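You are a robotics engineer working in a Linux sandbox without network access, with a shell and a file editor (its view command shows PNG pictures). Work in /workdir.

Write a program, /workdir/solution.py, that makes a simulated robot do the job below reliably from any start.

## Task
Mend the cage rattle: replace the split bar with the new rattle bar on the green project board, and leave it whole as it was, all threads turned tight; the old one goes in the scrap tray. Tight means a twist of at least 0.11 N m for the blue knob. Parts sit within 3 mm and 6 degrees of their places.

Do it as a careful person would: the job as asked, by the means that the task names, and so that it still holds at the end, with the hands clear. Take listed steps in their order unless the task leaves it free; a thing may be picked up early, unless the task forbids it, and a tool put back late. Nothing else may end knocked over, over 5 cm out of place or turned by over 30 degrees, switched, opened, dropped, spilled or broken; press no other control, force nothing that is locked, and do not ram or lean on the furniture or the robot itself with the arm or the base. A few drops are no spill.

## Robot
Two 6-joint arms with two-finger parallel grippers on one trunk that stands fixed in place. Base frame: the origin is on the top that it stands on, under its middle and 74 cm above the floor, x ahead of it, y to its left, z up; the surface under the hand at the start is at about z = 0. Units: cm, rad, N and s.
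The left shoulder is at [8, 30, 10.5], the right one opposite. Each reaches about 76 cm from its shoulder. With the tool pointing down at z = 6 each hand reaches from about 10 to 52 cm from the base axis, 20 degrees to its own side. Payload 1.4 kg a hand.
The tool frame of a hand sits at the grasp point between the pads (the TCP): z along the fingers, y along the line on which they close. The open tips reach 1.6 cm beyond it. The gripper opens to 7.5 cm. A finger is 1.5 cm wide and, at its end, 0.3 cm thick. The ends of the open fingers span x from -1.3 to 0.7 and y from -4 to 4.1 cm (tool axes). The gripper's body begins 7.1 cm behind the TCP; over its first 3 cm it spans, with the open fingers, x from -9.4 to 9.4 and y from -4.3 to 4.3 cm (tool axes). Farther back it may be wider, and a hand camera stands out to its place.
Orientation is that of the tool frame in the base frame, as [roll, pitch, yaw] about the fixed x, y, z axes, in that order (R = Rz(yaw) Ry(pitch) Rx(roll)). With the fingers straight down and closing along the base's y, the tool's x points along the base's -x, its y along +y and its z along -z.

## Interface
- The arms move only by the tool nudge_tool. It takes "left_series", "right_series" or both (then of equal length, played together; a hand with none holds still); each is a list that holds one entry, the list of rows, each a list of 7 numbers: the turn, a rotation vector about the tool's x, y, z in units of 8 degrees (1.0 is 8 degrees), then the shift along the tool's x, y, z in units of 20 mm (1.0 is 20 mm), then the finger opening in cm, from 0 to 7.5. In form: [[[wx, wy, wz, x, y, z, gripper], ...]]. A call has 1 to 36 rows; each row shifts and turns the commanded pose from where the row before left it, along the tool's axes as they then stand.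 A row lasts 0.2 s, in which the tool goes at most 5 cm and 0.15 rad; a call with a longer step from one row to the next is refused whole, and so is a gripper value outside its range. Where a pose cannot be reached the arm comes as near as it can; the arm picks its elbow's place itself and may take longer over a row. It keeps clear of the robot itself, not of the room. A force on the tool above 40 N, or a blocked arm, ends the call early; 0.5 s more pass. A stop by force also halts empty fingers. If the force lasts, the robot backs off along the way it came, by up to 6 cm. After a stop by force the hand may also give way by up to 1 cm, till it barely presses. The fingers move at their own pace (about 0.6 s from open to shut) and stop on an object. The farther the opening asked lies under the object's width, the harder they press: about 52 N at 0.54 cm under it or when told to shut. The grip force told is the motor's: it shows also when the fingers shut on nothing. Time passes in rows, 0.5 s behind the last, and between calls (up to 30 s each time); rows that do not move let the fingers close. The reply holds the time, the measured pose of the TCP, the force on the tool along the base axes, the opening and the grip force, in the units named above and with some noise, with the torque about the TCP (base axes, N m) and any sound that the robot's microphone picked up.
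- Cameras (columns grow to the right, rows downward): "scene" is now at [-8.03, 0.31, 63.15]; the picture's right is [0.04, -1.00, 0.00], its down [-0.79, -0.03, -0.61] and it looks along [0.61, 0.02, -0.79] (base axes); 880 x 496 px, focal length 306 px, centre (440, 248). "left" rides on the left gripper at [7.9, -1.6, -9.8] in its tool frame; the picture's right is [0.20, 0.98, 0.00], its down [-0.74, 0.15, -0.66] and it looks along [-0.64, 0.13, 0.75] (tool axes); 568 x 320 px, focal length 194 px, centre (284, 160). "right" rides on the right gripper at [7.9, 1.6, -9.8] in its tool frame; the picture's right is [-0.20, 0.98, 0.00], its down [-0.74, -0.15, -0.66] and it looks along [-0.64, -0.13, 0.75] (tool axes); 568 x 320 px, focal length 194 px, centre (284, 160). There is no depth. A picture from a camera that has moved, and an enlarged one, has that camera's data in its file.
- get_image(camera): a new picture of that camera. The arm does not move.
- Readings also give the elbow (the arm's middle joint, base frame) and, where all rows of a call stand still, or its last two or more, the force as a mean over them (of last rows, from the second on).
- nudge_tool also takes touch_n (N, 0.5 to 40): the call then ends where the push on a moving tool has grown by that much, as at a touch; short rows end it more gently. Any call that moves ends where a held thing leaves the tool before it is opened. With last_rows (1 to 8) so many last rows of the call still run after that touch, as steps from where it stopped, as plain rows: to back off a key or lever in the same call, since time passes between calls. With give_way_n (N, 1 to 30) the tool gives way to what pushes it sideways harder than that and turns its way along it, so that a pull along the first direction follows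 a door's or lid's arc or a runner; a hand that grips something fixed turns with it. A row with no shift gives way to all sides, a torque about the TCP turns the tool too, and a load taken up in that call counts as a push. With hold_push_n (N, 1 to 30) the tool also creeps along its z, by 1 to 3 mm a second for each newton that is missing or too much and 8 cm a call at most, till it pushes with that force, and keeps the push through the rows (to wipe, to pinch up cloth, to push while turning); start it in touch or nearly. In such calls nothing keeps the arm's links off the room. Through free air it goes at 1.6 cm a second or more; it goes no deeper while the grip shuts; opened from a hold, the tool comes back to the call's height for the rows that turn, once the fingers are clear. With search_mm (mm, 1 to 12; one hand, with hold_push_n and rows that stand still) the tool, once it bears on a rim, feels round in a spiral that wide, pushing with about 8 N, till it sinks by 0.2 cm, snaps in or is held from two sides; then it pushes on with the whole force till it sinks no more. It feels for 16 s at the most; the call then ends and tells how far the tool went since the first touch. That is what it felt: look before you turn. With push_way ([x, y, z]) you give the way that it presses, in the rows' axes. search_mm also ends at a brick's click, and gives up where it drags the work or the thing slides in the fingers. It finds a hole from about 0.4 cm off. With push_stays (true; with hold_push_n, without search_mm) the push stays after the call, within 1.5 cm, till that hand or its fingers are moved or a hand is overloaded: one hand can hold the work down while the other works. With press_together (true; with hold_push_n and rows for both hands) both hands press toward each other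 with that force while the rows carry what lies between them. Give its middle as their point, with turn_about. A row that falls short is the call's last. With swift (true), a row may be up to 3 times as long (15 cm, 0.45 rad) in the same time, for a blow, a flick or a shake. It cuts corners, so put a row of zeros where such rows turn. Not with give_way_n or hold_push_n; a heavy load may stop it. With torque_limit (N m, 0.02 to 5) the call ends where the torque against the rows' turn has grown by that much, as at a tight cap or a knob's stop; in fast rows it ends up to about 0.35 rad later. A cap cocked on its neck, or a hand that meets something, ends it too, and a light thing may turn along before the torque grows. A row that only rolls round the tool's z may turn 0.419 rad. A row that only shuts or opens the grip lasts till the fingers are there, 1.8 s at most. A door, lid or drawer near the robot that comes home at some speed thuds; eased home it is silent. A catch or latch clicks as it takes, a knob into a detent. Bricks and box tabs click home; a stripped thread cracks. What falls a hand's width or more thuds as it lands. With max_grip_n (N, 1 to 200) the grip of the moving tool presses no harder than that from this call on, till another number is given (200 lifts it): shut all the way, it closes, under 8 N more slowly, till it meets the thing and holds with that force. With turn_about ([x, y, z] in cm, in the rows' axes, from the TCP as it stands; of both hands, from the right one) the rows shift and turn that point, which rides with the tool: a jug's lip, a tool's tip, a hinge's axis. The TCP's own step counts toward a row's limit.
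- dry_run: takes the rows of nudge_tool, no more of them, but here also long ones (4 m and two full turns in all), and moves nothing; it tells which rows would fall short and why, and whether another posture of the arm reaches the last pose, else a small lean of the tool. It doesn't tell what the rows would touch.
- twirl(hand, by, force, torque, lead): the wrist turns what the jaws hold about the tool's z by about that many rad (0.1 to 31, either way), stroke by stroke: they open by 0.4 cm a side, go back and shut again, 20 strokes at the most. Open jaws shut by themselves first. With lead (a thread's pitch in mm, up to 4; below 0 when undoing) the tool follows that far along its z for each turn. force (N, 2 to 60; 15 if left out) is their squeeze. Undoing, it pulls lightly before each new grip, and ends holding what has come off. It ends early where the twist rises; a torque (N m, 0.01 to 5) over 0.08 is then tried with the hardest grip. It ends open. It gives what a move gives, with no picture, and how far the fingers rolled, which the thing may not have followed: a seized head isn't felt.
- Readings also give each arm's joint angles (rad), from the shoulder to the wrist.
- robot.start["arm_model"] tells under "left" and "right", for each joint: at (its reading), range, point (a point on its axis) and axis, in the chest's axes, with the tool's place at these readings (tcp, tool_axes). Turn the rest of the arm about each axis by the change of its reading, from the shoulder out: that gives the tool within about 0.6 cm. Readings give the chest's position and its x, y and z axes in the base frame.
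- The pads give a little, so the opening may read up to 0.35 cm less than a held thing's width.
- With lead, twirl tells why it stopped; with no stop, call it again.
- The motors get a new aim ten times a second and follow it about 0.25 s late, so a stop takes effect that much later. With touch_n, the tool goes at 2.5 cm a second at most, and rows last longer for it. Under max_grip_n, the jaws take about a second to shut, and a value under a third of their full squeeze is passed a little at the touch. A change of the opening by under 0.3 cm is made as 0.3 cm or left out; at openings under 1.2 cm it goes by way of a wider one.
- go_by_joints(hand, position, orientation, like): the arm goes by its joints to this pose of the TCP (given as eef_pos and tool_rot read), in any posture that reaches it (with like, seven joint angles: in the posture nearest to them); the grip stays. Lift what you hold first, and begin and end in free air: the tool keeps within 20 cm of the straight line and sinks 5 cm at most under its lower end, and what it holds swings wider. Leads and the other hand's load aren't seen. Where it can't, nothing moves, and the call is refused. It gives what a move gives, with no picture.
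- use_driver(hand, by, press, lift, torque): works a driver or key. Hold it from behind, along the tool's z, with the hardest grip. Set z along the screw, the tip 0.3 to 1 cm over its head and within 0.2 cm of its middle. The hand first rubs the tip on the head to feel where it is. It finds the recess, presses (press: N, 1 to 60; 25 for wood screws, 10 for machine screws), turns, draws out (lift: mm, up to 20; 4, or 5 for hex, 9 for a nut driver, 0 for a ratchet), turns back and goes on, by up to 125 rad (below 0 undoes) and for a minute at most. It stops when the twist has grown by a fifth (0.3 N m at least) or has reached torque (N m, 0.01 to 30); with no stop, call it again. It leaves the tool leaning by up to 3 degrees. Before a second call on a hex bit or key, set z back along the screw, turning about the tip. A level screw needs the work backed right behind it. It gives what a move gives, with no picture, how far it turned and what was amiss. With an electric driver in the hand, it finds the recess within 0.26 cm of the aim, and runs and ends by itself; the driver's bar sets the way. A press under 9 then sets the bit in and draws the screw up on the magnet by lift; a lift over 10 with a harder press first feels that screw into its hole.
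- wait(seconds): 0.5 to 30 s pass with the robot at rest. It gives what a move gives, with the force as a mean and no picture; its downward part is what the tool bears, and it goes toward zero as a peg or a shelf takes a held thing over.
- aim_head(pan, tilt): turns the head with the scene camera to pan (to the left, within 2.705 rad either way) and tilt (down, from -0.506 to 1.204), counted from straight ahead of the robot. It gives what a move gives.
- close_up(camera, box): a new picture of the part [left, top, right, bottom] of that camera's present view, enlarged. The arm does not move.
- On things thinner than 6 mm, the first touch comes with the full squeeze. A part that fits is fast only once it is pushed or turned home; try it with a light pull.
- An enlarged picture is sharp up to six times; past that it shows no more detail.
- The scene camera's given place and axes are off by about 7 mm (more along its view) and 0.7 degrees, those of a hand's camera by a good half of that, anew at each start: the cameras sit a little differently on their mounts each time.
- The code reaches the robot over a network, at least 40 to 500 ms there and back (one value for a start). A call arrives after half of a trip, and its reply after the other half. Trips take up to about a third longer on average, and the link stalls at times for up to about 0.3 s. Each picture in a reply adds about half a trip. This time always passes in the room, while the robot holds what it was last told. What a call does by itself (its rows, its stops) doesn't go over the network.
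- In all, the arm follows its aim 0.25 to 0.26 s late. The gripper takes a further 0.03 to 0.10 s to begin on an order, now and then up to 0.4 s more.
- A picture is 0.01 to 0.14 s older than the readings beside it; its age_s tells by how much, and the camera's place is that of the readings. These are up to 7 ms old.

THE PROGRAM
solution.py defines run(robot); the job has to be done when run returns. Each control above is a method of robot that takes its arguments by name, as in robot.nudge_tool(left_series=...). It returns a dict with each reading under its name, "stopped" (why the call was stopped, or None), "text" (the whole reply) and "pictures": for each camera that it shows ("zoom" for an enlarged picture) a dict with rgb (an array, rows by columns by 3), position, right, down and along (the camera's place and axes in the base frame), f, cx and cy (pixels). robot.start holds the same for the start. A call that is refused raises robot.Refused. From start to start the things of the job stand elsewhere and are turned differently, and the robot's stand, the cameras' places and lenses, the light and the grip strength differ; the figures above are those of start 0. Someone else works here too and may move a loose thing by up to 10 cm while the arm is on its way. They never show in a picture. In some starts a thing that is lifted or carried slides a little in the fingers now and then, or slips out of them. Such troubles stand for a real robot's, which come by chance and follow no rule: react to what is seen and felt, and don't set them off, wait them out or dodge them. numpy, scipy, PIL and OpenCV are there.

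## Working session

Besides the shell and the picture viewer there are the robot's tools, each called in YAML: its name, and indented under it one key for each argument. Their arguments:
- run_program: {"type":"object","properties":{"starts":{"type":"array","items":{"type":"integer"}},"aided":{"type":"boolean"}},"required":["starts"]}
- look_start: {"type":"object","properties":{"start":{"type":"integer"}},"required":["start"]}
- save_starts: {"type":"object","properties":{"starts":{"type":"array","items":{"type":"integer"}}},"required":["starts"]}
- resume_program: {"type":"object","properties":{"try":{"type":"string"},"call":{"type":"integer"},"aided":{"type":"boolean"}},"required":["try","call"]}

Start 0 reads:
t: 0.0
left_eef_pos: [39.95, 29.62, 13.02]
left_tool_rot: [-3.133, 0.009, -3.135]
left_contact_force: [-1.5, 0.1, -0.3]
left_moment: [0.02, -0.01, 0.01]
left_grip_width: 7.5
left_finger_force: 0.0
left_joint angles: [0.005, 0.433, 0.0, 1.274, 1.426, 1.562, 0.012]
left_elbow: [19.1, 29.89, 34.48]
right_eef_pos: [39.95, -29.67, 13.09]
right_tool_rot: [3.133, 0.007, 3.131]
right_contact_force: [-0.9, -0.6, 0.3]
right_moment: [0.01, -0.02, 0.0]
right_grip_width: 7.5
right_finger_force: 0.1
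right_joint angles: [0.003, 0.433, 0.0, 1.272, 1.429, 1.562, 0.014]
right_elbow: [19.11, -29.89, 34.52]
chest position: [-0.02, -0.0, 10.51]
chest axes: [[1.0, 0.0, 0.0], [0.0, 1.0, 0.0], [0.0, 0.0, 1.0]]
head pan, tilt: [0.04, 0.915]
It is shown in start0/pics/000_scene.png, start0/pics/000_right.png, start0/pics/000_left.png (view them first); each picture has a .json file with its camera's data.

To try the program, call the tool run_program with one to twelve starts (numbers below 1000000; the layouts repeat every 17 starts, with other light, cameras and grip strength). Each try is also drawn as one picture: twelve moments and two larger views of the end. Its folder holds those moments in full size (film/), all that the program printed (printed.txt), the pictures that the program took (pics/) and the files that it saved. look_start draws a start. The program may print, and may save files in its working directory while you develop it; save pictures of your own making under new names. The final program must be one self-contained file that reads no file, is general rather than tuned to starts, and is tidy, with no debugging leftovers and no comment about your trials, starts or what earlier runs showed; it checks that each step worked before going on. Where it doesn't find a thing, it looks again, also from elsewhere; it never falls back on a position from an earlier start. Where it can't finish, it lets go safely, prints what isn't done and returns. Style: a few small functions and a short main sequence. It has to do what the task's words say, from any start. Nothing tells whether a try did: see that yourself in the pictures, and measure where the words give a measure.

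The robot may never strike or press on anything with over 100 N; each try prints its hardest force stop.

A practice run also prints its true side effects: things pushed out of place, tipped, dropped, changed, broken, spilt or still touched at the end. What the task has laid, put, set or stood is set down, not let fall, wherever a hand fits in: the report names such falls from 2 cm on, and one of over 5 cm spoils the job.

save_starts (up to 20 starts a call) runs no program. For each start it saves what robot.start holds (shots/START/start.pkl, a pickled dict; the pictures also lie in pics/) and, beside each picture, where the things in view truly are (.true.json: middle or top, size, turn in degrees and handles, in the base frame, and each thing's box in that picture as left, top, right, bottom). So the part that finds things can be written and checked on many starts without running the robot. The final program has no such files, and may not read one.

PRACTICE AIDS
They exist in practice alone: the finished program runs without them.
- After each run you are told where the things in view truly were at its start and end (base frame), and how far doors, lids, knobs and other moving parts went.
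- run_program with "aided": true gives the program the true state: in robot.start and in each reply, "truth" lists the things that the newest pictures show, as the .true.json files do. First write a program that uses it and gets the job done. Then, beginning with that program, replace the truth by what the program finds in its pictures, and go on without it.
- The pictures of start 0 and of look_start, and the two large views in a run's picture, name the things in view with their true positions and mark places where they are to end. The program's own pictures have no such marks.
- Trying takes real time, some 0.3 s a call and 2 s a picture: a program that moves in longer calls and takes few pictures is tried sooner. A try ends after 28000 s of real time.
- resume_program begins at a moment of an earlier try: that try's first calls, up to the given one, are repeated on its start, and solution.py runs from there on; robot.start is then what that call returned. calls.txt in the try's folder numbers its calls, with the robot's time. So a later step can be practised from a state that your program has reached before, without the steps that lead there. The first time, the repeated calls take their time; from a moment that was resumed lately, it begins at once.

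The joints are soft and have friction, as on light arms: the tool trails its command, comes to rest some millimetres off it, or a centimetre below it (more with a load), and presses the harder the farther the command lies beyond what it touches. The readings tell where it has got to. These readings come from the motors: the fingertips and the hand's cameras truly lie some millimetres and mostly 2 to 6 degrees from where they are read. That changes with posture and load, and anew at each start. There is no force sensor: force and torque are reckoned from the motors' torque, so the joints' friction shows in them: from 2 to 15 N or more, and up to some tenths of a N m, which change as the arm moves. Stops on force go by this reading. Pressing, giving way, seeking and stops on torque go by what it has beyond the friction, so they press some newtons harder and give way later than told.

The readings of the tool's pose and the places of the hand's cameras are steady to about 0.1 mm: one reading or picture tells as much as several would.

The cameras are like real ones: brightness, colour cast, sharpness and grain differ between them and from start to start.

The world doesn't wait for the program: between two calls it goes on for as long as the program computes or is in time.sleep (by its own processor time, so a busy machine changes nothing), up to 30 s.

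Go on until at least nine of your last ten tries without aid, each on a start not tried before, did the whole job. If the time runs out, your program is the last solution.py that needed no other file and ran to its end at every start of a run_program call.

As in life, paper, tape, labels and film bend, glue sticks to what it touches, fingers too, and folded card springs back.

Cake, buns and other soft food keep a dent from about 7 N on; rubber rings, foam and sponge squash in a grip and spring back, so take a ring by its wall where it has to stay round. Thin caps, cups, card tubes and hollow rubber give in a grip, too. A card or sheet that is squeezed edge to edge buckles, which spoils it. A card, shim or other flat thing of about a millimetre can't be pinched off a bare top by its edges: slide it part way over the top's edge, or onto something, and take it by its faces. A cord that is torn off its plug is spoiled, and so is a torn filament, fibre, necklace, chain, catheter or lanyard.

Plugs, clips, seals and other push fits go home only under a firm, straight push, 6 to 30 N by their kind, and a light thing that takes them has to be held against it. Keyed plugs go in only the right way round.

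```bash
cd /workdir && ls -laR . | head -50 && cat start0/pics/*.json
```

```text
.:
total 16
drwxr-xr-x  4 agent agent 4096 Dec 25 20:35 .
drwxr-xr-x 22 root  root  4096 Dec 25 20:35 ..
drwxr-xr-x  2 agent agent 4096 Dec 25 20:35 pics
drwxr-xr-x  3 agent agent 4096 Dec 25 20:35 start0

./pics:
total 8
drwxr-xr-x 2 agent agent 4096 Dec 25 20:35 .
drwxr-xr-x 4 agent agent 4096 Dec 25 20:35 ..

./start0:
total 12
drwxr-xr-x 3 agent agent 4096 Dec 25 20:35 .
drwxr-xr-x 4 agent agent 4096 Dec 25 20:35 ..
drwxr-xr-x 2 agent agent 4096 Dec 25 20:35 pics

./start0/pics:
total 1140
drwxr-xr-x 2 agent agent   4096 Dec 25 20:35 .
drwxr-xr-x 3 agent agent   4096 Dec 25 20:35 ..
-rw-r--r-- 1 agent agent    195 Jan  1  1970 000_left.json
-rw-r--r-- 1 agent agent 252735 Jan  1  1970 000_left.png
-rw-r--r-- 1 agent agent    192 Jan  1  1970 000_right.json
-rw-r--r-- 1 agent agent 264950 Jan  1  1970 000_right.png
-rw-r--r-- 1 agent agent    194 Jan  1  1970 000_scene.json
-rw-r--r-- 1 agent agent 625798 Jan  1  1970 000_scene.png
{"position": [32.0, 28.07, 22.68], "right": [-0.2093, 0.9778, -0.0113], "down": [0.7316, 0.1642, 0.6617], "along": [0.6488, 0.1301, -0.7497], "f": 194.4, "cx": 284.0, "cy": 160.0, "age_s": 0.115}{"position": [32.05, -28.0, 22.8], "right": [0.2132, 0.977, 0.0092], "down": [0.7315, -0.1659, 0.6614], "along": [0.6477, -0.1342, -0.75], "f": 194.4, "cx": 284.0, "cy": 160.0, "age_s": 0.112}{"position": [-8.03, 0.31, 63.15], "right": [0.0397, -0.9992, 0.0], "down": [-0.7912, -0.0314, -0.6108], "along": [0.6103, 0.0242, -0.7918], "f": 305.7, "cx": 440.0, "cy": 248.0, "age_s": 0.125}
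```

View /workdir/start0/pics/000_scene.png

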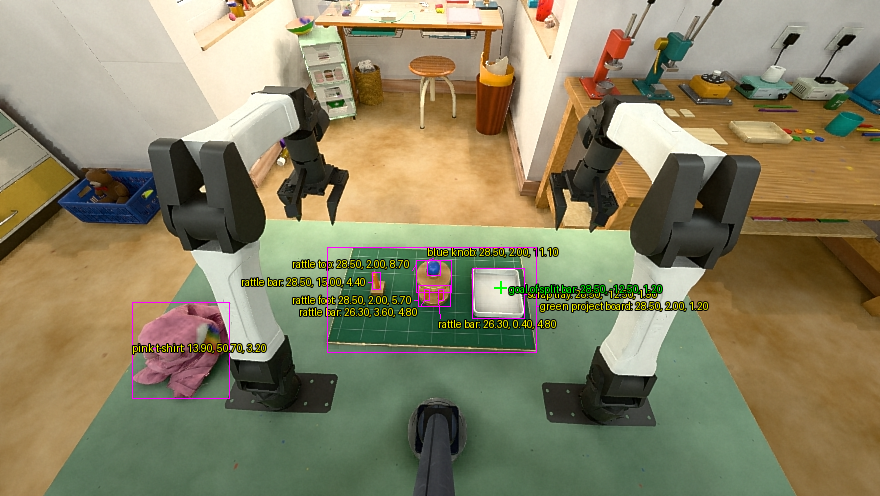

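View /workdir/start0/pics/000_right.png

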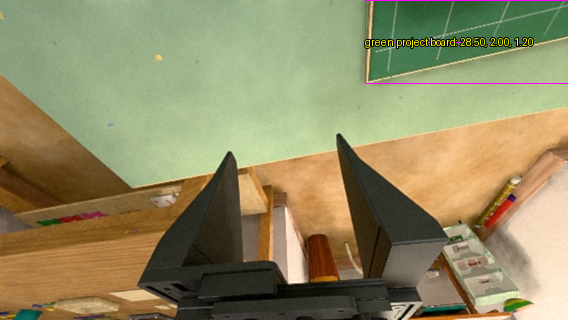

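View /workdir/start0/pics/000_left.png

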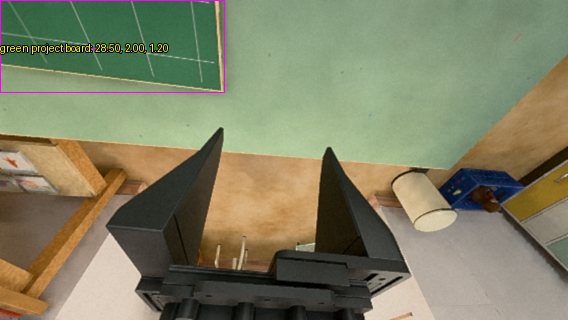

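save_starts:
  starts: [0,1,2,3,4,5,6,7,8,9,10,11,12,13,14,15,16]

```text
shots/0: start.pkl, pics/000_scene.true.json, pics/000_right.true.json, pics/000_left.true.json
shots/1: start.pkl, pics/000_scene.true.json, pics/000_right.true.json, pics/000_left.true.json
shots/2: start.pkl, pics/000_scene.true.json, pics/000_right.true.json, pics/000_left.true.json
shots/3: start.pkl, pics/000_scene.true.json, pics/000_right.true.json, pics/000_left.true.json
shots/4: start.pkl, pics/000_scene.true.json, pics/000_right.true.json, pics/000_left.true.json
shots/5: start.pkl, pics/000_scene.true.json, pics/000_right.true.json, pics/000_left.true.json
shots/6: start.pkl, pics/000_scene.true.json, pics/000_right.true.json, pics/000_left.true.json
shots/7: start.pkl, pics/000_scene.true.json, pics/000_right.true.json, pics/000_left.true.json
shots/8: start.pkl, pics/000_scene.true.json, pics/000_right.true.json, pics/000_left.true.json
shots/9: start.pkl, pics/000_scene.true.json, pics/000_right.true.json, pics/000_left.true.json
shots/10: start.pkl, pics/000_scene.true.json, pics/000_right.true.json, pics/000_left.true.json
shots/11: start.pkl, pics/000_scene.true.json, pics/000_right.true.json, pics/000_left.true.json
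shots/12: start.pkl, pics/000_scene.true.json, pics/000_right.true.json, pics/000_left.true.json
shots/13: start.pkl, pics/000_scene.true.json, pics/000_right.true.json, pics/000_left.true.json
shots/14: start.pkl, pics/000_scene.true.json, pics/000_right.true.json, pics/000_left.true.json
shots/15: start.pkl, pics/000_scene.true.json, pics/000_right.true.json, pics/000_left.true.json
shots/16: start.pkl, pics/000_scene.true.json, pics/000_right.true.json, pics/000_left.true.json
```

look_start:
  start: 1

```text
t: 0.0
left_eef_pos: [39.95, 29.66, 12.36]
left_tool_rot: [-3.131, 0.009, -3.135]
left_contact_force: [-0.3, -0.4, -0.3]
left_moment: [0.02, 0.01, -0.01]
left_grip_width: 7.49
left_finger_force: 0.0
left_joint angles: [0.003, 0.429, 0.0, 1.307, 1.396, 1.56, 0.01]
left_elbow: [19.01, 29.92, 34.52]
right_eef_pos: [39.97, -29.66, 13.05]
right_tool_rot: [3.135, 0.009, 3.133]
right_contact_force: [-1.0, 0.7, 0.2]
right_moment: [0.02, -0.02, -0.03]
right_grip_width: 7.49
right_finger_force: 0.1
right_joint angles: [0.003, 0.433, 0.0, 1.271, 1.428, 1.564, 0.012]
right_elbow: [19.08, -29.9, 34.49]
chest position: [-0.01, -0.0, 10.51]
chest axes: [[1.0, 0.0, 0.0], [0.0, 1.0, 0.0], [0.0, 0.0, 1.0]]
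head pan, tilt: [-0.326, 0.782]
pictures: runs/002_start1/pics/000_scene.png, runs/002_start1/pics/000_right.png, runs/002_start1/pics/000_left.png
```

```bash
cd /workdir && cat shots/0/pics/000_scene.true.json; echo; python3 -c "
import pickle
s=pickle.load(open('shots/0/start.pkl','rb'))
for k,v in s.items():
    if k!='pictures': print(k, v)
for k,v in s['pictures'].items(): print(k,{a:b for a,b in v.items() if a!='rgb'})
"; nproc; free -g; python3 -c "import cv2,scipy,numpy;print(cv2.__version__,scipy.__version__,numpy.__version__)"; pip list 2>/dev/null
```

```text
{"time_s": 0.0, "things": [{"name": "rattle bar", "centre": [26.3, 3.6, 4.8], "size": [1.0, 1.0, 7.2], "yaw": 90.0, "tilt": 0, "foot_top_z": [1.2, 8.4], "box": [424, 289, 429, 300]}, {"name": "rattle bar", "centre": [26.3, 0.4, 4.8], "size": [1.0, 1.0, 7.2], "yaw": 90.0, "tilt": 0, "foot_top_z": [1.2, 8.4], "box": [438, 289, 443, 300]}, {"name": "rattle bar", "centre": [28.5, 15.0, 4.4], "size": [1.0, 1.0, 7.2], "yaw": 90.0, "tilt": 0, "foot_top_z": [0.8, 8.0], "box": [372, 272, 380, 289]}, {"name": "rattle top", "centre": [28.5, 2.0, 8.7], "size": [7.4, 7.4, 2.6], "yaw": 90.0, "tilt": 0, "foot_top_z": [7.3, 10.0], "box": [416, 260, 451, 292]}, {"name": "blue knob", "centre": [28.5, 2.0, 11.1], "size": [2.8, 2.8, 2.2], "yaw": 90.0, "tilt": 0, "foot_top_z": [10.0, 12.2], "box": [427, 260, 440, 275]}, {"name": "rattle scrap", "top": [28.5, -12.5, 1.2], "size": [10.4, 11.4], "yaw": 90.0}, {"name": "scrap tray", "centre": [28.5, -12.5, 1.9], "size": [11.0, 12.0, 2.2], "yaw": 90.0, "tilt": 0, "foot_top_z": [0.8, 3.0], "box": [472, 268, 524, 318]}, {"name": "rattle foot", "centre": [28.5, 2.0, 5.7], "size": [7.4, 7.4, 9.8], "yaw": 90.0, "tilt": 0, "foot_top_z": [0.8, 10.7], "box": [418, 285, 450, 306]}, {"name":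 "green project board", "centre": [28.5, 2.0, 1.2], "size": [44.0, 26.0, 2.4], "yaw": 90.0, "tilt": 0, "foot_top_z": [0.0, 2.4], "box": [327, 247, 536, 352]}, {"name": "pink t-shirt", "centre": [13.9, 50.7, 3.2], "corners": [[23.3, 56.5, 0.8], [6.9, 59.1, 1.2], [4.2, 46.6, 0.3], [18.0, 39.7, 1.2]], "top_z": 11.2, "own_corners": [[24.1, 53.4, 0.2], [15.2, 54.9, 0.1], [6.6, 57.9, 0.3], [17.7, 41.4, 0.1]], "lies_open": 0.23, "neck": [4.3, 47.3, 0.9], "box": [132, 302, 229, 398]}]}
stopped None
text t: 0.0
left_eef_pos: [39.95, 29.62, 13.02]
left_tool_rot: [-3.133, 0.009, -3.135]
left_contact_force: [-1.5, 0.1, -0.3]
left_moment: [0.02, -0.01, 0.01]
left_grip_width: 7.5
left_finger_force: 0.0
left_joint angles: [0.005, 0.433, 0.0, 1.274, 1.426, 1.562, 0.012]
left_elbow: [19.1, 29.89, 34.48]
right_eef_pos: [39.95, -29.67, 13.09]
right_tool_rot: [3.133, 0.007, 3.131]
right_contact_force: [-0.9, -0.6, 0.3]
right_moment: [0.01, -0.02, 0.0]
right_grip_width: 7.5
right_finger_force: 0.1
right_joint angles: [0.003, 0.433, 0.0, 1.272, 1.429, 1.562, 0.014]
right_elbow: [19.11, -29.89, 34.52]
chest position: [-0.02, -0.0, 10.51]
chest axes: [[1.0, 0.0, 0.0], [0.0, 1.0, 0.0], [0.0, 0.0, 1.0]]
head pan, tilt: [0.04, 0.915]
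t 0.0
left_eef_pos [39.95, 29.62, 13.02]
left_tool_rot [-3.133, 0.009, -3.135]
left_contact_force [-1.5, 0.1, -0.3]
left_moment [0.02, -0.01, 0.01]
left_grip_width 7.5
left_finger_force 0.0
left_joint angles [0.005, 0.433, 0.0, 1.274, 1.426, 1.562, 0.012]
left_elbow [19.1, 29.89, 34.48]
right_eef_pos [39.95, -29.67, 13.09]
right_tool_rot [3.133, 0.007, 3.131]
right_contact_force [-0.9, -0.6, 0.3]
right_moment [0.01, -0.02, 0.0]
right_grip_width 7.5
right_finger_force 0.1
right_joint angles [0.003, 0.433, 0.0, 1.272, 1.429, 1.562, 0.014]
right_elbow [19.11, -29.89, 34.52]
chest position [-0.02, -0.0, 10.51]
chest axes [[1.0, 0.0, 0.0], [0.0, 1.0, 0.0], [0.0, 0.0, 1.0]]
head pan, tilt [0.04, 0.915]
arm_model {'left': {'at': [0.00506, 0.43249, 0.0, 1.27461, 1.42628, 1.56155, 0.01204], 'range': [[-2.58309, 3.01942], [-1.53589, 2.05949], [0.0, 0.0], [0.03491, 3.05433], [-1.53589, 1.53589], [0.03491, 3.10669], [-2.05949, 2.05949]], 'point': [[6.0, 30.0, -4.09], [8.0, 29.99, 0.0], [8.0, 29.99, 0.0], [19.07, 29.93, 23.97], [44.15, 29.81, 26.59], [48.16, 29.79, 19.22], [44.24, 29.78, 15.66]], 'axis': [[0.0, 0.0, -1.0], [0.005, 1.0, 0.0], [0.0, 0.0, 0.0], [0.005, 1.0, 0.0], [0.005, 1.0, 0.0], [1.0, -0.005, 0.0081], [-0.0081, 0.0092, 0.9999]], 'slides': [False, False, False, False, False, False, False], 'tcp': [39.95, 29.62, 2.52], 'tool_axes': [[-0.9999, -0.0071, -0.008], [-0.007, 0.9999, -0.0093], [0.0081, -0.0092, -0.9999]]}, 'right': {'at': [0.00401, 0.43337, 0.0, 1.27182, 1.42908, 1.56259, 0.01379], 'range': [[-2.58309, 3.01942], [-1.53589, 2.05949], [0.0, 0.0], [0.03491, 3.05433], [-1.53589, 1.53589], [0.03491, 3.10669], [-2.05949, 2.05949]], 'point': [[6.0, -30.0, -4.09], [8.0, -29.99, 0.0], [8.0, -29.99, 0.0], [19.09, -29.95, 23.96], [44.17, -29.84, 26.63], [48.17, -29.83,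 19.26], [44.25, -29.82, 15.7]], 'axis': [[0.0, 0.0, 1.0], [-0.004, 1.0, 0.0], [0.0, 0.0, 0.0], [-0.004, 1.0, 0.0], [-0.004, 1.0, 0.0], [-1.0, -0.004, -0.0074], [0.0074, 0.0082, -0.9999]], 'slides': [False, False, False, False, False, False, False], 'tcp': [39.95, -29.67, 2.57], 'tool_axes': [[-0.9999, 0.0098, -0.0073], [0.0098, 0.9999, 0.0083], [0.0074, 0.0082, -0.9999]]}}
scene {'position': array([-8.03,  0.31, 63.15]), 'right': array([ 0.0397, -0.9992,  0.    ]), 'down': array([-0.7912, -0.0314, -0.6108]), 'along': array([ 0.6103,  0.0242, -0.7918]), 'f': 305.7, 'cx': 440.0, 'cy': 248.0, 'age_s': 0.125}
right {'position': array([ 32.05, -28.  ,  22.8 ]), 'right': array([0.2132, 0.977 , 0.0092]), 'down': array([ 0.7315, -0.1659,  0.6614]), 'along': array([ 0.6477, -0.1342, -0.75  ]), 'f': 194.4, 'cx': 284.0, 'cy': 160.0, 'age_s': 0.112}
left {'position': array([32.  , 28.07, 22.68]), 'right': array([-0.2093,  0.9778, -0.0113]), 'down': array([0.7316, 0.1642, 0.6617]), 'along': array([ 0.6488,  0.1301, -0.7497]), 'f': 194.4, 'cx': 284.0, 'cy': 160.0, 'age_s': 0.115}
2
               total        used        free      shared  buff/cache   available
Mem:               3           0           3           0           0           3
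Swap:              0           0           0
4.12.0 1.16.1 2.3.5
```

View /workdir/runs/002_start1/pics/000_scene.png

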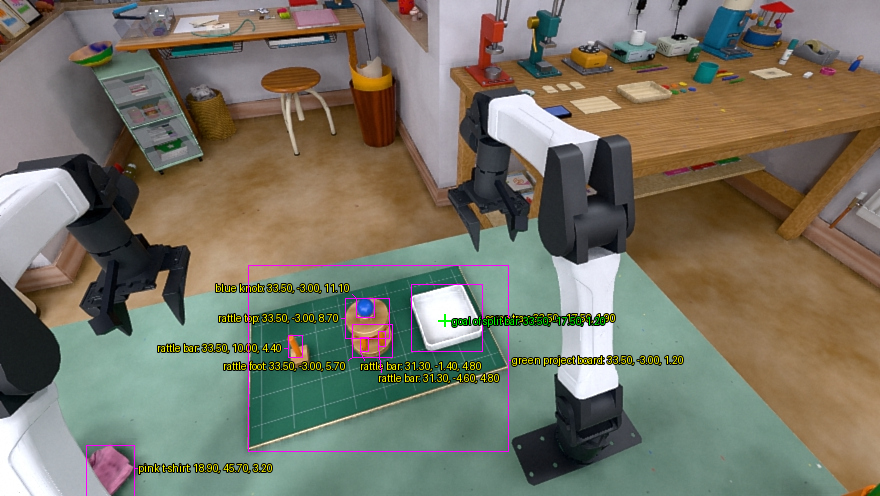

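```bash
cd /workdir && python3 -c "
import json,pickle
for i in range(17):
    d=json.load(open(f'shots/{i}/pics/000_scene.true.json'))
    s=pickle.load(open(f'shots/{i}/start.pkl','rb'))
    print(i, s['head pan, tilt'], s['left_eef_pos'], s['right_eef_pos'], s['pictures']['scene']['position'], s['pictures']['scene']['f'],s['pictures']['left']['f'], s['chest position'])
    for t in d['things']:
        print('    ',t['name'],t.get('centre',t.get('top')),t.get('size'),t.get('yaw'),t.get('foot_top_z'))
"
```

```text
0 [0.04, 0.915] [39.95, 29.62, 13.02] [39.95, -29.67, 13.09] [-8.03  0.31 63.15] 305.7 194.4 [-0.02, -0.0, 10.51]
     rattle bar [26.3, 3.6, 4.8] [1.0, 1.0, 7.2] 90.0 [1.2, 8.4]
     rattle bar [26.3, 0.4, 4.8] [1.0, 1.0, 7.2] 90.0 [1.2, 8.4]
     rattle bar [28.5, 15.0, 4.4] [1.0, 1.0, 7.2] 90.0 [0.8, 8.0]
     rattle top [28.5, 2.0, 8.7] [7.4, 7.4, 2.6] 90.0 [7.3, 10.0]
     blue knob [28.5, 2.0, 11.1] [2.8, 2.8, 2.2] 90.0 [10.0, 12.2]
     rattle scrap [28.5, -12.5, 1.2] [10.4, 11.4] 90.0 None
     scrap tray [28.5, -12.5, 1.9] [11.0, 12.0, 2.2] 90.0 [0.8, 3.0]
     rattle foot [28.5, 2.0, 5.7] [7.4, 7.4, 9.8] 90.0 [0.8, 10.7]
     green project board [28.5, 2.0, 1.2] [44.0, 26.0, 2.4] 90.0 [0.0, 2.4]
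     pink t-shirt [13.9, 50.7, 3.2] None None None
1 [-0.326, 0.782] [39.95, 29.66, 12.36] [39.97, -29.66, 13.05] [-7.73 -2.8  64.26] 386.8 194.4 [-0.01, -0.0, 10.51]
     rattle bar [31.3, -1.4, 4.8] [1.0, 1.0, 7.2] 90.0 [1.2, 8.4]
     rattle bar [31.3, -4.6, 4.8] [1.0, 1.0, 7.2] 90.0 [1.2, 8.4]
     rattle bar [33.5, 10.0, 4.4] [1.0, 1.0, 7.2] 90.0 [0.8, 8.0]
     rattle top [33.5, -3.0, 8.7] [7.4, 7.4, 2.6] 90.0 [7.3, 10.0]
     blue knob [33.5, -3.0, 11.1] [2.8, 2.8, 2.2] 90.0 [10.0, 12.2]
     rattle scrap [33.5, -17.5, 1.2] [10.4, 11.4] 90.0 None
     scrap tray [33.5, -17.5, 1.9] [11.0, 12.0, 2.2] 90.0 [0.8, 3.0]
     pink t-shirt [18.9, 45.7, 3.2] None None None
     rattle foot [33.5, -3.0, 5.7] [7.4, 7.4, 9.8] 90.0 [0.8, 10.7]
     green project board [33.5, -3.0, 1.2] [44.0, 26.0, 2.4] 90.0 [0.0, 2.4]
2 [-0.286, 0.871] [39.97, 29.64, 12.99] [39.93, -29.71, 13.05] [-8.11 -2.33 63.5 ] 318.8 194.4 [0.0, 0.01, 10.48]
     red rattle ring [38.5, 2.0, 3.0] [2.2, 2.2, 1.5] 90.0 [2.2, 3.7]
     rattle bar [39.3, 4.6, 4.8] [1.0, 1.0, 7.2] 90.0 [1.2, 8.4]
     rattle bar [36.3, 3.6, 4.8] [1.0, 1.0, 7.2] 90.0 [1.2, 8.4]
     rattle bar [36.3, 0.4, 4.8] [1.0, 1.0, 7.2] 90.0 [1.2, 8.4]
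     rattle bar [38.5, 15.0, 4.4] [1.0, 1.0, 7.2] 90.0 [0.8, 8.0]
     rattle top [38.5, 2.0, 8.7] [7.4, 7.4, 2.6] 90.0 [7.3, 10.0]
     blue knob [38.5, 2.0, 11.1] [2.8, 2.8, 2.2] 90.0 [10.0, 12.2]
     rattle scrap [38.5, -12.5, 1.2] [10.4, 11.4] 90.0 None
     scrap tray [38.5, -12.5, 1.9] [11.0, 12.0, 2.2] 90.0 [0.8, 3.0]
     pink t-shirt [23.9, 50.7, 3.2] None None None
     rattle foot [38.5, 2.0, 5.7] [7.4, 7.4, 9.8] 90.0 [0.8, 10.7]
     green project board [38.5, 2.0, 1.2] [44.0, 26.0, 2.4] 90.0 [0.0, 2.4]
3 [0.257, 0.965] [39.99, 29.63, 12.04] [39.99, -29.69, 13.07] [-8.61  1.93 62.75] 363.4 194.4 [-0.0, 0.01, 10.5]
     rattle bar [26.3, 3.6, 4.8] [1.0, 1.0, 7.2] 90.0 [1.2, 8.4]
     rattle bar [26.3, 0.4, 4.8] [1.0, 1.0, 7.2] 90.0 [1.2, 8.4]
     rattle bar [28.5, 15.0, 4.4] [1.0, 1.0, 7.2] 90.0 [0.8, 8.0]
     rattle top [28.5, 2.0, 8.7] [7.4, 7.4, 2.6] 90.0 [7.3, 10.0]
     blue knob [28.5, 2.0, 11.1] [2.8, 2.8, 2.2] 90.0 [10.0, 12.2]
     rattle scrap [28.5, -12.5, 1.2] [10.4, 11.4] 90.0 None
     scrap tray [28.5, -12.5, 1.9] [11.0, 12.0, 2.2] 90.0 [0.8, 3.0]
     rattle foot [28.5, 2.0, 5.7] [7.4, 7.4, 9.8] 90.0 [0.8, 10.7]
     green project board [28.5, 2.0, 1.2] [44.0, 26.0, 2.4] 90.0 [0.0, 2.4]
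     pink t-shirt [13.9, 50.7, 3.2] None None None
4 [-0.134, 0.843] [39.92, 29.63, 12.21] [39.95, -29.68, 13.05] [-7.68 -1.12 63.73] 394.8 194.4 [0.01, -0.01, 10.48]
     rattle bar [31.3, -1.4, 4.8] [1.0, 1.0, 7.2] 90.0 [1.2, 8.4]
     rattle bar [31.3, -4.6, 4.8] [1.0, 1.0, 7.2] 90.0 [1.2, 8.4]
     rattle bar [33.5, 10.0, 4.4] [1.0, 1.0, 7.2] 90.0 [0.8, 8.0]
     rattle top [33.5, -3.0, 8.7] [7.4, 7.4, 2.6] 90.0 [7.3, 10.0]
     blue knob [33.5, -3.0, 11.1] [2.8, 2.8, 2.2] 90.0 [10.0, 12.2]
     rattle scrap [33.5, -17.5, 1.2] [10.4, 11.4] 90.0 None
     scrap tray [33.5, -17.5, 1.9] [11.0, 12.0, 2.2] 90.0 [0.8, 3.0]
     pink t-shirt [18.9, 45.7, 3.2] None None None
     rattle foot [33.5, -3.0, 5.7] [7.4, 7.4, 9.8] 90.0 [0.8, 10.7]
     green project board [33.5, -3.0, 1.2] [44.0, 26.0, 2.4] 90.0 [0.0, 2.4]
5 [0.346, 1.012] [39.93, 29.64, 11.94] [39.97, -29.7, 13.08] [-9.11  2.48 62.39] 387.7 194.4 [-0.0, -0.01, 10.5]
     red rattle ring [38.5, 2.0, 3.0] [2.2, 2.2, 1.5] 90.0 [2.2, 3.7]
     rattle bar [39.3, 4.6, 4.8] [1.0, 1.0, 7.2] 90.0 [1.2, 8.4]
     rattle bar [36.3, 3.6, 4.8] [1.0, 1.0, 7.2] 90.0 [1.2, 8.4]
     rattle bar [36.3, 0.4, 4.8] [1.0, 1.0, 7.2] 90.0 [1.2, 8.4]
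     rattle bar [38.5, 15.0, 4.4] [1.0, 1.0, 7.2] 90.0 [0.8, 8.0]
     rattle top [38.5, 2.0, 8.7] [7.4, 7.4, 2.6] 90.0 [7.3, 10.0]
     blue knob [38.5, 2.0, 11.1] [2.8, 2.8, 2.2] 90.0 [10.0, 12.2]
     rattle scrap [38.5, -12.5, 1.2] [10.4, 11.4] 90.0 None
     scrap tray [38.5, -12.5, 1.9] [11.0, 12.0, 2.2] 90.0 [0.8, 3.0]
     pink t-shirt [23.9, 50.7, 3.2] None None None
     rattle foot [38.5, 2.0, 5.7] [7.4, 7.4, 9.8] 90.0 [0.8, 10.7]
     green project board [38.5, 2.0, 1.2] [44.0, 26.0, 2.4] 90.0 [0.0, 2.4]
6 [-0.391, 1.133] [39.97, 29.62, 13.39] [40.01, -29.67, 13.08] [-10.05  -2.45  61.58] 310.7 194.4 [-0.01, 0.01, 10.49]
     rattle bar [31.3, -1.4, 4.8] [1.0, 1.0, 7.2] 90.0 [1.2, 8.4]
     rattle bar [31.3, -4.6, 4.8] [1.0, 1.0, 7.2] 90.0 [1.2, 8.4]
     rattle bar [33.5, 10.0, 4.4] [1.0, 1.0, 7.2] 90.0 [0.8, 8.0]
     rattle top [33.5, -3.0, 8.7] [7.4, 7.4, 2.6] 90.0 [7.3, 10.0]
     blue knob [33.5, -3.0, 11.1] [2.8, 2.8, 2.2] 90.0 [10.0, 12.2]
     rattle scrap [33.5, -17.5, 1.2] [10.4, 11.4] 90.0 None
     scrap tray [33.5, -17.5, 1.9] [11.0, 12.0, 2.2] 90.0 [0.8, 3.0]
     pink t-shirt [18.9, 45.7, 3.2] None None None
     rattle foot [33.5, -3.0, 5.7] [7.4, 7.4, 9.8] 90.0 [0.8, 10.7]
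     green project board [33.5, -3.0, 1.2] [44.0, 26.0, 2.4] 90.0 [0.0, 2.4]
7 [-0.024, 0.716] [39.92, 29.61, 13.23] [40.0, -29.7, 13.07] [-6.96 -0.22 64.85] 328.0 194.4 [0.0, 0.01, 10.49]
     rattle bar [39.3, 4.6, 4.8] [1.0, 1.0, 7.2] 90.0 [1.2, 8.4]
     rattle bar [36.3, 3.6, 4.8] [1.0, 1.0, 7.2] 90.0 [1.2, 8.4]
     rattle bar [36.3, 0.4, 4.8] [1.0, 1.0, 7.2] 90.0 [1.2, 8.4]
     rattle bar [38.5, 15.0, 4.4] [1.0, 1.0, 7.2] 90.0 [0.8, 8.0]
     rattle top [38.5, 2.0, 8.7] [7.4, 7.4, 2.6] 90.0 [7.3, 10.0]
     blue knob [38.5, 2.0, 11.1] [2.8, 2.8, 2.2] 90.0 [10.0, 12.2]
     split bar [41.2, 2.0, 4.8] [1.0, 1.0, 7.2] 90.0 [1.2, 8.3]
     rattle scrap [38.5, -12.5, 1.2] [10.4, 11.4] 90.0 None
     scrap tray [38.5, -12.5, 1.9] [11.0, 12.0, 2.2] 90.0 [0.8, 3.0]
     pink t-shirt [23.9, 50.7, 3.2] None None None
     rattle foot [38.5, 2.0, 5.7] [7.4, 7.4, 9.8] 90.0 [0.8, 10.7]
     green project board [38.5, 2.0, 1.2] [44.0, 26.0, 2.4] 90.0 [0.0, 2.4]
8 [0.131, 1.065] [39.95, 29.65, 13.49] [39.92, -29.71, 13.08] [-9.11  0.9  62.03] 349.1 194.4 [-0.01, -0.0, 10.5]
     rattle bar [31.3, -1.4, 4.8] [1.0, 1.0, 7.2] 90.0 [1.2, 8.4]
     rattle bar [31.3, -4.6, 4.8] [1.0, 1.0, 7.2] 90.0 [1.2, 8.4]
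     rattle bar [33.5, 10.0, 4.4] [1.0, 1.0, 7.2] 90.0 [0.8, 8.0]
     rattle top [33.5, -3.0, 8.7] [7.4, 7.4, 2.6] 90.0 [7.3, 10.0]
     blue knob [33.5, -3.0, 11.1] [2.8, 2.8, 2.2] 90.0 [10.0, 12.2]
     rattle scrap [33.5, -17.5, 1.2] [10.4, 11.4] 90.0 None
     scrap tray [33.5, -17.5, 1.9] [11.0, 12.0, 2.2] 90.0 [0.8, 3.0]
     pink t-shirt [18.9, 45.7, 3.2] None None None
     rattle foot [33.5, -3.0, 5.7] [7.4, 7.4, 9.8] 90.0 [0.8, 10.7]
     green project board [33.5, -3.0, 1.2] [44.0, 26.0, 2.4] 90.0 [0.0, 2.4]
9 [0.269, 0.922] [40.01, 29.58, 12.95] [39.96, -29.7, 13.08] [-8.36  2.1  63.09] 316.2 194.4 [0.01, 0.0, 10.49]
     red rattle ring [38.5, 2.0, 3.0] [2.2, 2.2, 1.5] 90.0 [2.2, 3.7]
     rattle bar [39.3, 4.6, 4.8] [1.0, 1.0, 7.2] 90.0 [1.2, 8.4]
     rattle bar [36.3, 3.6, 4.8] [1.0, 1.0, 7.2] 90.0 [1.2, 8.4]
     rattle bar [36.3, 0.4, 4.8] [1.0, 1.0, 7.2] 90.0 [1.2, 8.4]
     rattle bar [38.5, 15.0, 4.4] [1.0, 1.0, 7.2] 90.0 [0.8, 8.0]
     rattle top [38.5, 2.0, 8.7] [7.4, 7.4, 2.6] 90.0 [7.3, 10.0]
     blue knob [38.5, 2.0, 11.1] [2.8, 2.8, 2.2] 90.0 [10.0, 12.2]
     rattle scrap [38.5, -12.5, 1.2] [10.4, 11.4] 90.0 None
     scrap tray [38.5, -12.5, 1.9] [11.0, 12.0, 2.2] 90.0 [0.8, 3.0]
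     pink t-shirt [23.9, 50.7, 3.2] None None None
     rattle foot [38.5, 2.0, 5.7] [7.4, 7.4, 9.8] 90.0 [0.8, 10.7]
     green project board [38.5, 2.0, 1.2] [44.0, 26.0, 2.4] 90.0 [0.0, 2.4]
10 [0.168, 0.792] [39.97, 29.62, 13.05] [39.96, -29.69, 13.07] [-7.45  1.44 64.16] 301.0 194.4 [-0.02, 0.01, 10.49]
     rattle bar [31.3, -1.4, 4.8] [1.0, 1.0, 7.2] 90.0 [1.2, 8.4]
     rattle bar [31.3, -4.6, 4.8] [1.0, 1.0, 7.2] 90.0 [1.2, 8.4]
     rattle bar [33.5, 10.0, 4.4] [1.0, 1.0, 7.2] 90.0 [0.8, 8.0]
     rattle top [33.5, -3.0, 8.7] [7.4, 7.4, 2.6] 90.0 [7.3, 10.0]
     blue knob [33.5, -3.0, 11.1] [2.8, 2.8, 2.2] 90.0 [10.0, 12.2]
     rattle scrap [33.5, -17.5, 1.2] [10.4, 11.4] 90.0 None
     scrap tray [33.5, -17.5, 1.9] [11.0, 12.0, 2.2] 90.0 [0.8, 3.0]
     pink t-shirt [18.9, 45.7, 3.2] None None None
     rattle foot [33.5, -3.0, 5.7] [7.4, 7.4, 9.8] 90.0 [0.8, 10.7]
     green project board [33.5, -3.0, 1.2] [44.0, 26.0, 2.4] 90.0 [0.0, 2.4]
11 [0.119, 0.784] [39.95, 29.64, 13.03] [39.91, -29.68, 13.05] [-7.34  1.03 64.25] 401.0 194.4 [-0.01, 0.01, 10.49]
     red rattle ring [38.5, 2.0, 3.0] [2.2, 2.2, 1.5] 90.0 [2.2, 3.7]
     rattle bar [39.3, 4.6, 4.8] [1.0, 1.0, 7.2] 90.0 [1.2, 8.4]
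     rattle bar [36.3, 3.6, 4.8] [1.0, 1.0, 7.2] 90.0 [1.2, 8.4]
     rattle bar [36.3, 0.4, 4.8] [1.0, 1.0, 7.2] 90.0 [1.2, 8.4]
     rattle bar [38.5, 15.0, 4.4] [1.0, 1.0, 7.2] 90.0 [0.8, 8.0]
     rattle top [38.5, 2.0, 8.7] [7.4, 7.4, 2.6] 90.0 [7.3, 10.0]
     blue knob [38.5, 2.0, 11.1] [2.8, 2.8, 2.2] 90.0 [10.0, 12.2]
     split bar [41.2, 2.0, 4.8] [1.0, 1.0, 7.2] 90.0 [1.2, 8.3]
     rattle scrap [38.5, -12.5, 1.2] [10.4, 11.4] 90.0 None
     scrap tray [38.5, -12.5, 1.9] [11.0, 12.0, 2.2] 90.0 [0.8, 3.0]
     pink t-shirt [23.9, 50.7, 3.2] None None None
     rattle foot [38.5, 2.0, 5.7] [7.4, 7.4, 9.8] 90.0 [0.8, 10.7]
     green project board [38.5, 2.0, 1.2] [44.0, 26.0, 2.4] 90.0 [0.0, 2.4]
12 [-0.169, 0.991] [39.95, 29.66, 11.87] [39.91, -29.7, 13.08] [-8.64 -1.25 62.56] 390.1 194.4 [0.01, -0.0, 10.51]
     red rattle ring [38.5, 2.0, 3.0] [2.2, 2.2, 1.5] 90.0 [2.2, 3.7]
     rattle bar [39.3, 4.6, 4.8] [1.0, 1.0, 7.2] 90.0 [1.2, 8.4]
     rattle bar [36.3, 3.6, 4.8] [1.0, 1.0, 7.2] 90.0 [1.2, 8.4]
     rattle bar [36.3, 0.4, 4.8] [1.0, 1.0, 7.2] 90.0 [1.2, 8.4]
     rattle bar [39.3, -0.6, 4.8] [1.0, 1.0, 7.2] 90.0 [1.2, 8.4]
     rattle bar [38.5, 15.0, 4.4] [1.0, 1.0, 7.2] 90.0 [0.8, 8.0]
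     rattle top [38.5, 2.0, 8.7] [7.4, 7.4, 2.6] 90.0 [7.3, 10.0]
     blue knob [38.5, 2.0, 11.1] [2.8, 2.8, 2.2] 90.0 [10.0, 12.2]
     rattle scrap [38.5, -12.5, 1.2] [10.4, 11.4] 90.0 None
     scrap tray [38.5, -12.5, 1.9] [11.0, 12.0, 2.2] 90.0 [0.8, 3.0]
     pink t-shirt [23.9, 50.7, 3.2] None None None
     rattle foot [38.5, 2.0, 5.7] [7.4, 7.4, 9.8] 90.0 [0.8, 10.7]
     green project board [38.5, 2.0, 1.2] [44.0, 26.0, 2.4] 90.0 [0.0, 2.4]
13 [0.007, 0.963] [39.98, 29.69, 13.03] [39.94, -29.74, 13.06] [-8.350e+00  6.000e-02  6.276e+01] 350.2 194.4 [0.01, -0.01, 10.51]
     red rattle ring [38.5, 2.0, 3.0] [2.2, 2.2, 1.5] 90.0 [2.2, 3.7]
     rattle bar [39.3, 4.6, 4.8] [1.0, 1.0, 7.2] 90.0 [1.2, 8.4]
     rattle bar [36.3, 3.6, 4.8] [1.0, 1.0, 7.2] 90.0 [1.2, 8.4]
     rattle bar [36.3, 0.4, 4.8] [1.0, 1.0, 7.2] 90.0 [1.2, 8.4]
     rattle bar [38.5, 15.0, 4.4] [1.0, 1.0, 7.2] 90.0 [0.8, 8.0]
     rattle top [38.5, 2.0, 8.7] [7.4, 7.4, 2.6] 90.0 [7.3, 10.0]
     blue knob [38.5, 2.0, 11.1] [2.8, 2.8, 2.2] 90.0 [10.0, 12.2]
     rattle scrap [38.5, -12.5, 1.2] [10.4, 11.4] 90.0 None
     scrap tray [38.5, -12.5, 1.9] [11.0, 12.0, 2.2] 90.0 [0.8, 3.0]
     pink t-shirt [23.9, 50.7, 3.2] None None None
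     rattle foot [38.5, 2.0, 5.7] [7.4, 7.4, 9.8] 90.0 [0.8, 10.7]
     green project board [38.5, 2.0, 1.2] [44.0, 26.0, 2.4] 90.0 [0.0, 2.4]
14 [-0.342, 1.019] [39.95, 29.67, 13.0] [39.97, -29.65, 13.07] [-9.15 -2.43 62.35] 336.9 194.4 [0.0, 0.01, 10.5]
     red rattle ring [38.5, 2.0, 3.0] [2.2, 2.2, 1.5] 90.0 [2.2, 3.7]
     rattle bar [36.3, 3.6, 4.8] [1.0, 1.0, 7.2] 90.0 [1.2, 8.4]
     rattle bar [36.3, 0.4, 4.8] [1.0, 1.0, 7.2] 90.0 [1.2, 8.4]
     rattle bar [38.5, 15.0, 4.4] [1.0, 1.0, 7.2] 90.0 [0.8, 8.0]
     rattle top [38.5, 2.0, 8.7] [7.4, 7.4, 2.6] 90.0 [7.3, 10.0]
     blue knob [38.5, 2.0, 11.1] [2.8, 2.8, 2.2] 90.0 [10.0, 12.2]
     rattle scrap [38.5, -12.5, 1.2] [10.4, 11.4] 90.0 None
     scrap tray [38.5, -12.5, 1.9] [11.0, 12.0, 2.2] 90.0 [0.8, 3.0]
     pink t-shirt [23.9, 50.7, 3.2] None None None
     rattle foot [38.5, 2.0, 5.7] [7.4, 7.4, 9.8] 90.0 [0.8, 10.7]
     green project board [38.5, 2.0, 1.2] [44.0, 26.0, 2.4] 90.0 [0.0, 2.4]
15 [-0.15, 0.986] [40.0, 29.66, 11.46] [39.92, -29.69, 13.07] [-8.59 -1.12 62.59] 307.8 194.4 [0.01, 0.0, 10.49]
     red rattle ring [38.5, 2.0, 3.0] [2.2, 2.2, 1.5] 90.0 [2.2, 3.7]
     rattle bar [36.3, 3.6, 4.8] [1.0, 1.0, 7.2] 90.0 [1.2, 8.4]
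     rattle bar [36.3, 0.4, 4.8] [1.0, 1.0, 7.2] 90.0 [1.2, 8.4]
     rattle bar [38.5, 15.0, 4.4] [1.0, 1.0, 7.2] 90.0 [0.8, 8.0]
     rattle top [38.5, 2.0, 8.7] [7.4, 7.4, 2.6] 90.0 [7.3, 10.0]
     blue knob [38.5, 2.0, 11.1] [2.8, 2.8, 2.2] 90.0 [10.0, 12.2]
     rattle scrap [38.5, -12.5, 1.2] [10.4, 11.4] 90.0 None
     scrap tray [38.5, -12.5, 1.9] [11.0, 12.0, 2.2] 90.0 [0.8, 3.0]
     pink t-shirt [23.9, 50.7, 3.2] None None None
     rattle foot [38.5, 2.0, 5.7] [7.4, 7.4, 9.8] 90.0 [0.8, 10.7]
     green project board [38.5, 2.0, 1.2] [44.0, 26.0, 2.4] 90.0 [0.0, 2.4]
16 [-0.012, 0.688] [39.95, 29.61, 13.26] [39.95, -29.65, 13.06] [-6.83 -0.12 65.1 ] 331.8 194.4 [-0.0, -0.0, 10.5]
     rattle bar [39.3, 4.6, 4.8] [1.0, 1.0, 7.2] 90.0 [1.2, 8.4]
     rattle bar [36.3, 3.6, 4.8] [1.0, 1.0, 7.2] 90.0 [1.2, 8.4]
     rattle bar [36.3, 0.4, 4.8] [1.0, 1.0, 7.2] 90.0 [1.2, 8.4]
     rattle bar [38.5, 15.0, 4.4] [1.0, 1.0, 7.2] 90.0 [0.8, 8.0]
     rattle top [38.5, 2.0, 8.7] [7.4, 7.4, 2.6] 90.0 [7.3, 10.0]
     blue knob [38.5, 2.0, 11.1] [2.8, 2.8, 2.2] 90.0 [10.0, 12.2]
     rattle scrap [38.5, -12.5, 1.2] [10.4, 11.4] 90.0 None
     scrap tray [38.5, -12.5, 1.9] [11.0, 12.0, 2.2] 90.0 [0.8, 3.0]
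     pink t-shirt [23.9, 50.7, 3.2] None None None
     rattle foot [38.5, 2.0, 5.7] [7.4, 7.4, 9.8] 90.0 [0.8, 10.7]
     green project board [38.5, 2.0, 1.2] [44.0, 26.0, 2.4] 90.0 [0.0, 2.4]
```

```bash
cd /workdir && cat > solution.py <<'EOF'
import numpy as np
def run(robot):
    s = robot.start
    print(s.get('truth'))
    tr = {t['name']: t for t in s['truth']} if isinstance(s['truth'], list) else s['truth']
    c = np.array(tr['blue knob']['centre'])
    r = robot.aim_head(pan=float(np.arctan2(c[1], c[0]+8)), tilt=0.95)
    print(r['text'])
    print(r['pictures'].keys())
    p = robot.get_image(camera='scene')
    print(p['text'])
    p = p['pictures']['scene']
    def px(X):
        d = np.array(X)-p['position']
        return np.array([p['cx']+p['f']*d@p['right']/(d@p['along']), p['cy']+p['f']*d@p['down']/(d@p['along'])])
    for X in ([c[0],c[1],6],[c[0],c[1]+13,4],[c[0],c[1]-14.5,2]):
        u,v = px(X)
        r = robot.close_up(camera='scene', box=[int(u-60),int(v-40),int(u+60),int(v+40)])
        print(r['text'])
        print({k:v for k,v in r['pictures']['zoom'].items() if k!='rgb'}, r['pictures']['zoom']['rgb'].shape)
EOF
```

```text
(no output)
```

run_program:
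  starts: [11]
  aided: true

```text
start 11: the program ran to its end; ended at 2 s after 5 calls; force stops 0; side effects: none; picture: runs/003_start11/film.png
truly, at the start (base frame, cm): red rattle ring middle [38.5, 2.0, 3.0], turned 90.0 degrees; rattle bar middle [39.3, 4.6, 4.8], turned 90.0 degrees; rattle bar middle [36.3, 3.6, 4.8], turned 90.0 degrees; rattle bar middle [36.3, 0.4, 4.8], turned 90.0 degrees; rattle bar middle [38.5, 15.0, 4.4], turned 90.0 degrees; rattle top middle [38.5, 2.0, 8.7], turned 90.0 degrees; blue knob middle [38.5, 2.0, 11.1], turned 90.0 degrees; split bar middle [41.2, 2.0, 4.8], turned 90.0 degrees; rattle scrap top [38.5, -12.5, 1.2], turned 90.0 degrees; scrap tray middle [38.5, -12.5, 1.9], turned 90.0 degrees; pink t-shirt middle [23.9, 50.7, 3.2], its own corners (two of the hem, then the upper outer ends) [[34.1, 53.4, 0.2], [25.2, 54.9, 0.1], [16.6, 57.9, 0.3], [27.7, 41.4, 0.1]], the middle of its top edge [14.3, 47.3, 0.9], 23% lying open; rattle foot middle [38.5, 2.0, 5.7], turned 90.0 degrees; green project board middle [38.5, 2.0, 1.2], turned 90.0 degrees
truly, at the end (base frame, cm): red rattle ring middle [38.5, 2.0, 3.0], turned 90.0 degrees; rattle bar middle [39.3, 4.6, 4.8], turned 90.0 degrees; rattle bar middle [36.3, 3.6, 4.8], turned 90.0 degrees; rattle bar middle [36.3, 0.4, 4.8], turned 90.0 degrees; rattle bar middle [39.3, -0.6, 4.8], turned 90.0 degrees; rattle bar middle [38.5, 15.0, 4.4], turned 90.0 degrees; rattle top middle [38.5, 2.0, 8.7], turned 90.0 degrees; blue knob middle [38.5, 2.0, 11.1], turned 90.0 degrees; split bar middle [41.2, 2.0, 4.8], turned 90.0 degrees; rattle scrap top [38.5, -12.5, 1.2], turned 90.0 degrees; scrap tray middle [38.5, -12.5, 1.9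], turned 90.0 degrees; pink t-shirt middle [23.9, 50.7, 3.2], its own corners (two of the hem, then the upper outer ends) [[34.1, 53.4, 0.2], [25.2, 54.9, 0.1], [16.6, 57.9, 0.3], [27.7, 41.4, 0.1]], the middle of its top edge [14.3, 47.3, 0.9], 23% lying open; rattle foot middle [38.5, 2.0, 5.7], turned 90.0 degrees; green project board middle [38.5, 2.0, 1.2], turned 90.0 degrees
re': [41.2, 2.0, 4.8], 'size': [1.0, 1.0, 7.2], 'yaw': 90.0, 'tilt': 0, 'foot_top_z': [1.2, 8.3]}, {'name': 'rattle scrap', 'top': [38.5, -12.5, 1.2], 'size': [10.4, 11.4], 'yaw': 90.0}, {'name': 'scrap tray', 'centre': [38.5, -12.5, 1.9], 'size': [11.0, 12.0, 2.2], 'yaw': 90.0, 'tilt': 0, 'foot_top_z': [0.8, 3.0]}, {'name': 'pink t-shirt', 'centre': [23.9, 50.7, 3.2], 'corners': [[33.3, 56.5, 0.8], [16.9, 59.1, 1.2], [14.2, 46.6, 0.3], [28.0, 39.7, 1.2]], 'top_z': 11.2, 'own_corners': [[34.1, 53.4, 0.2], [25.2, 54.9, 0.1], [16.6, 57.9, 0.3], [27.7, 41.4, 0.1]], 'lies_open': 0.23, 'neck': [14.3, 47.3, 0.9]}, {'name': 'rattle foot', 'centre': [38.5, 2.0, 5.7], 'size': [7.4, 7.4, 9.8], 'yaw': 90.0, 'tilt': 0, 'foot_top_z': [0.8, 10.7]}, {'name': 'green project board', 'centre': [38.5, 2.0, 1.2], 'size': [44.0, 26.0, 2.4], 'yaw': 90.0, 'tilt': 0, 'foot_top_z': [0.0, 2.4]}]
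t: 1.2
left_eef_pos: [39.95, 29.62, 13.03]
left_tool_rot: [-3.131, 0.007, -3.133]
left_contact_force: [-0.5, 0.4, -0.5]
left_moment: [0.01, 0.0, -0.01]
left_grip_width: 7.49
left_finger_force: 0.1
left_joint angles: [0.005, 0.433, 0.0, 1.274, 1.428, 1.56, 0.012]
left_elbow: [19.11, 29.9, 34.5]
right_eef_pos: [39.91, -29.67, 13.05]
right_tool_rot: [3.135, 0.005, 3.134]
right_contact_force: [0.6, 0.4, 0.3]
right_moment: [0.02, 0.01, -0.01]
right_grip_width: 7.49
right_finger_force: 0.1
right_joint angles: [0.005, 0.433, 0.0, 1.272, 1.429, 1.564, 0.012]
right_elbow: [19.1, -29.9, 34.5]
chest position: [-0.01, 0.01, 10.49]
chest axes: [[1.0, 0.0, 0.0], [0.0, 1.0, 0.0], [0.0, 0.0, 1.0]]
head pan, tilt: [0.044, 0.949]
dict_keys([])
taken
6.20 times; it has an f, cx and cy of its own
{'position': array([-8.26,  0.34, 62.88]), 'right': array([ 0.0439, -0.999 ,  0.    ]), 'down': array([-0.8121, -0.0357, -0.5824]), 'along': array([ 0.5819,  0.0256, -0.8129]), 'f': 2486.0, 'cx': 427.6, 'cy': 415.4, 'age_s': 0.016} (496, 880, 3)
6.20 times; it has an f, cx and cy of its own
{'position': array([-8.26,  0.34, 62.88]), 'right': array([ 0.0439, -0.999 ,  0.    ]), 'down': array([-0.8121, -0.0357, -0.5824]), 'along': array([ 0.5819,  0.0256, -0.8129]), 'f': 2486.0, 'cx': 855.4, 'cy': 390.6, 'age_s': 0.03} (496, 880, 3)
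6.20 times; it has an f, cx and cy of its own
{'position': array([-8.26,  0.34, 62.88]), 'right': array([ 0.0439, -0.999 ,  0.    ]), 'down': array([-0.8121, -0.0357, -0.5824]), 'along': array([ 0.5819,  0.0256, -0.8129]), 'f': 2486.0, 'cx': -43.6, 'cy': 316.2, 'age_s': 0.024} (496, 880, 3)
```

```bash
cd /workdir && ls -R runs/003_start11 && cat runs/003_start11/calls.txt
```

```text
runs/003_start11:
calls.txt
film
film.png
pics
printed.txt
solution.py

runs/003_start11/film:
00_0s.png
01_0s.png
02_0s.png
03_1s.png
04_1s.png
05_1s.png
06_1s.png
07_1s.png
08_1s.png
09_2s.png
10_2s.png
11_2s.png

runs/003_start11/pics:
000_left.json
000_left.png
000_right.json
000_right.png
000_scene.json
000_scene.png
002_scene.json
002_scene.png
003_zoom.json
003_zoom.png
004_zoom.json
004_zoom.png
005_zoom.json
005_zoom.png
1 1.2 s aim_head
2 1.3 s get_image
3 1.5 s close_up
4 1.7 s close_up
5 1.8 s close_up
```

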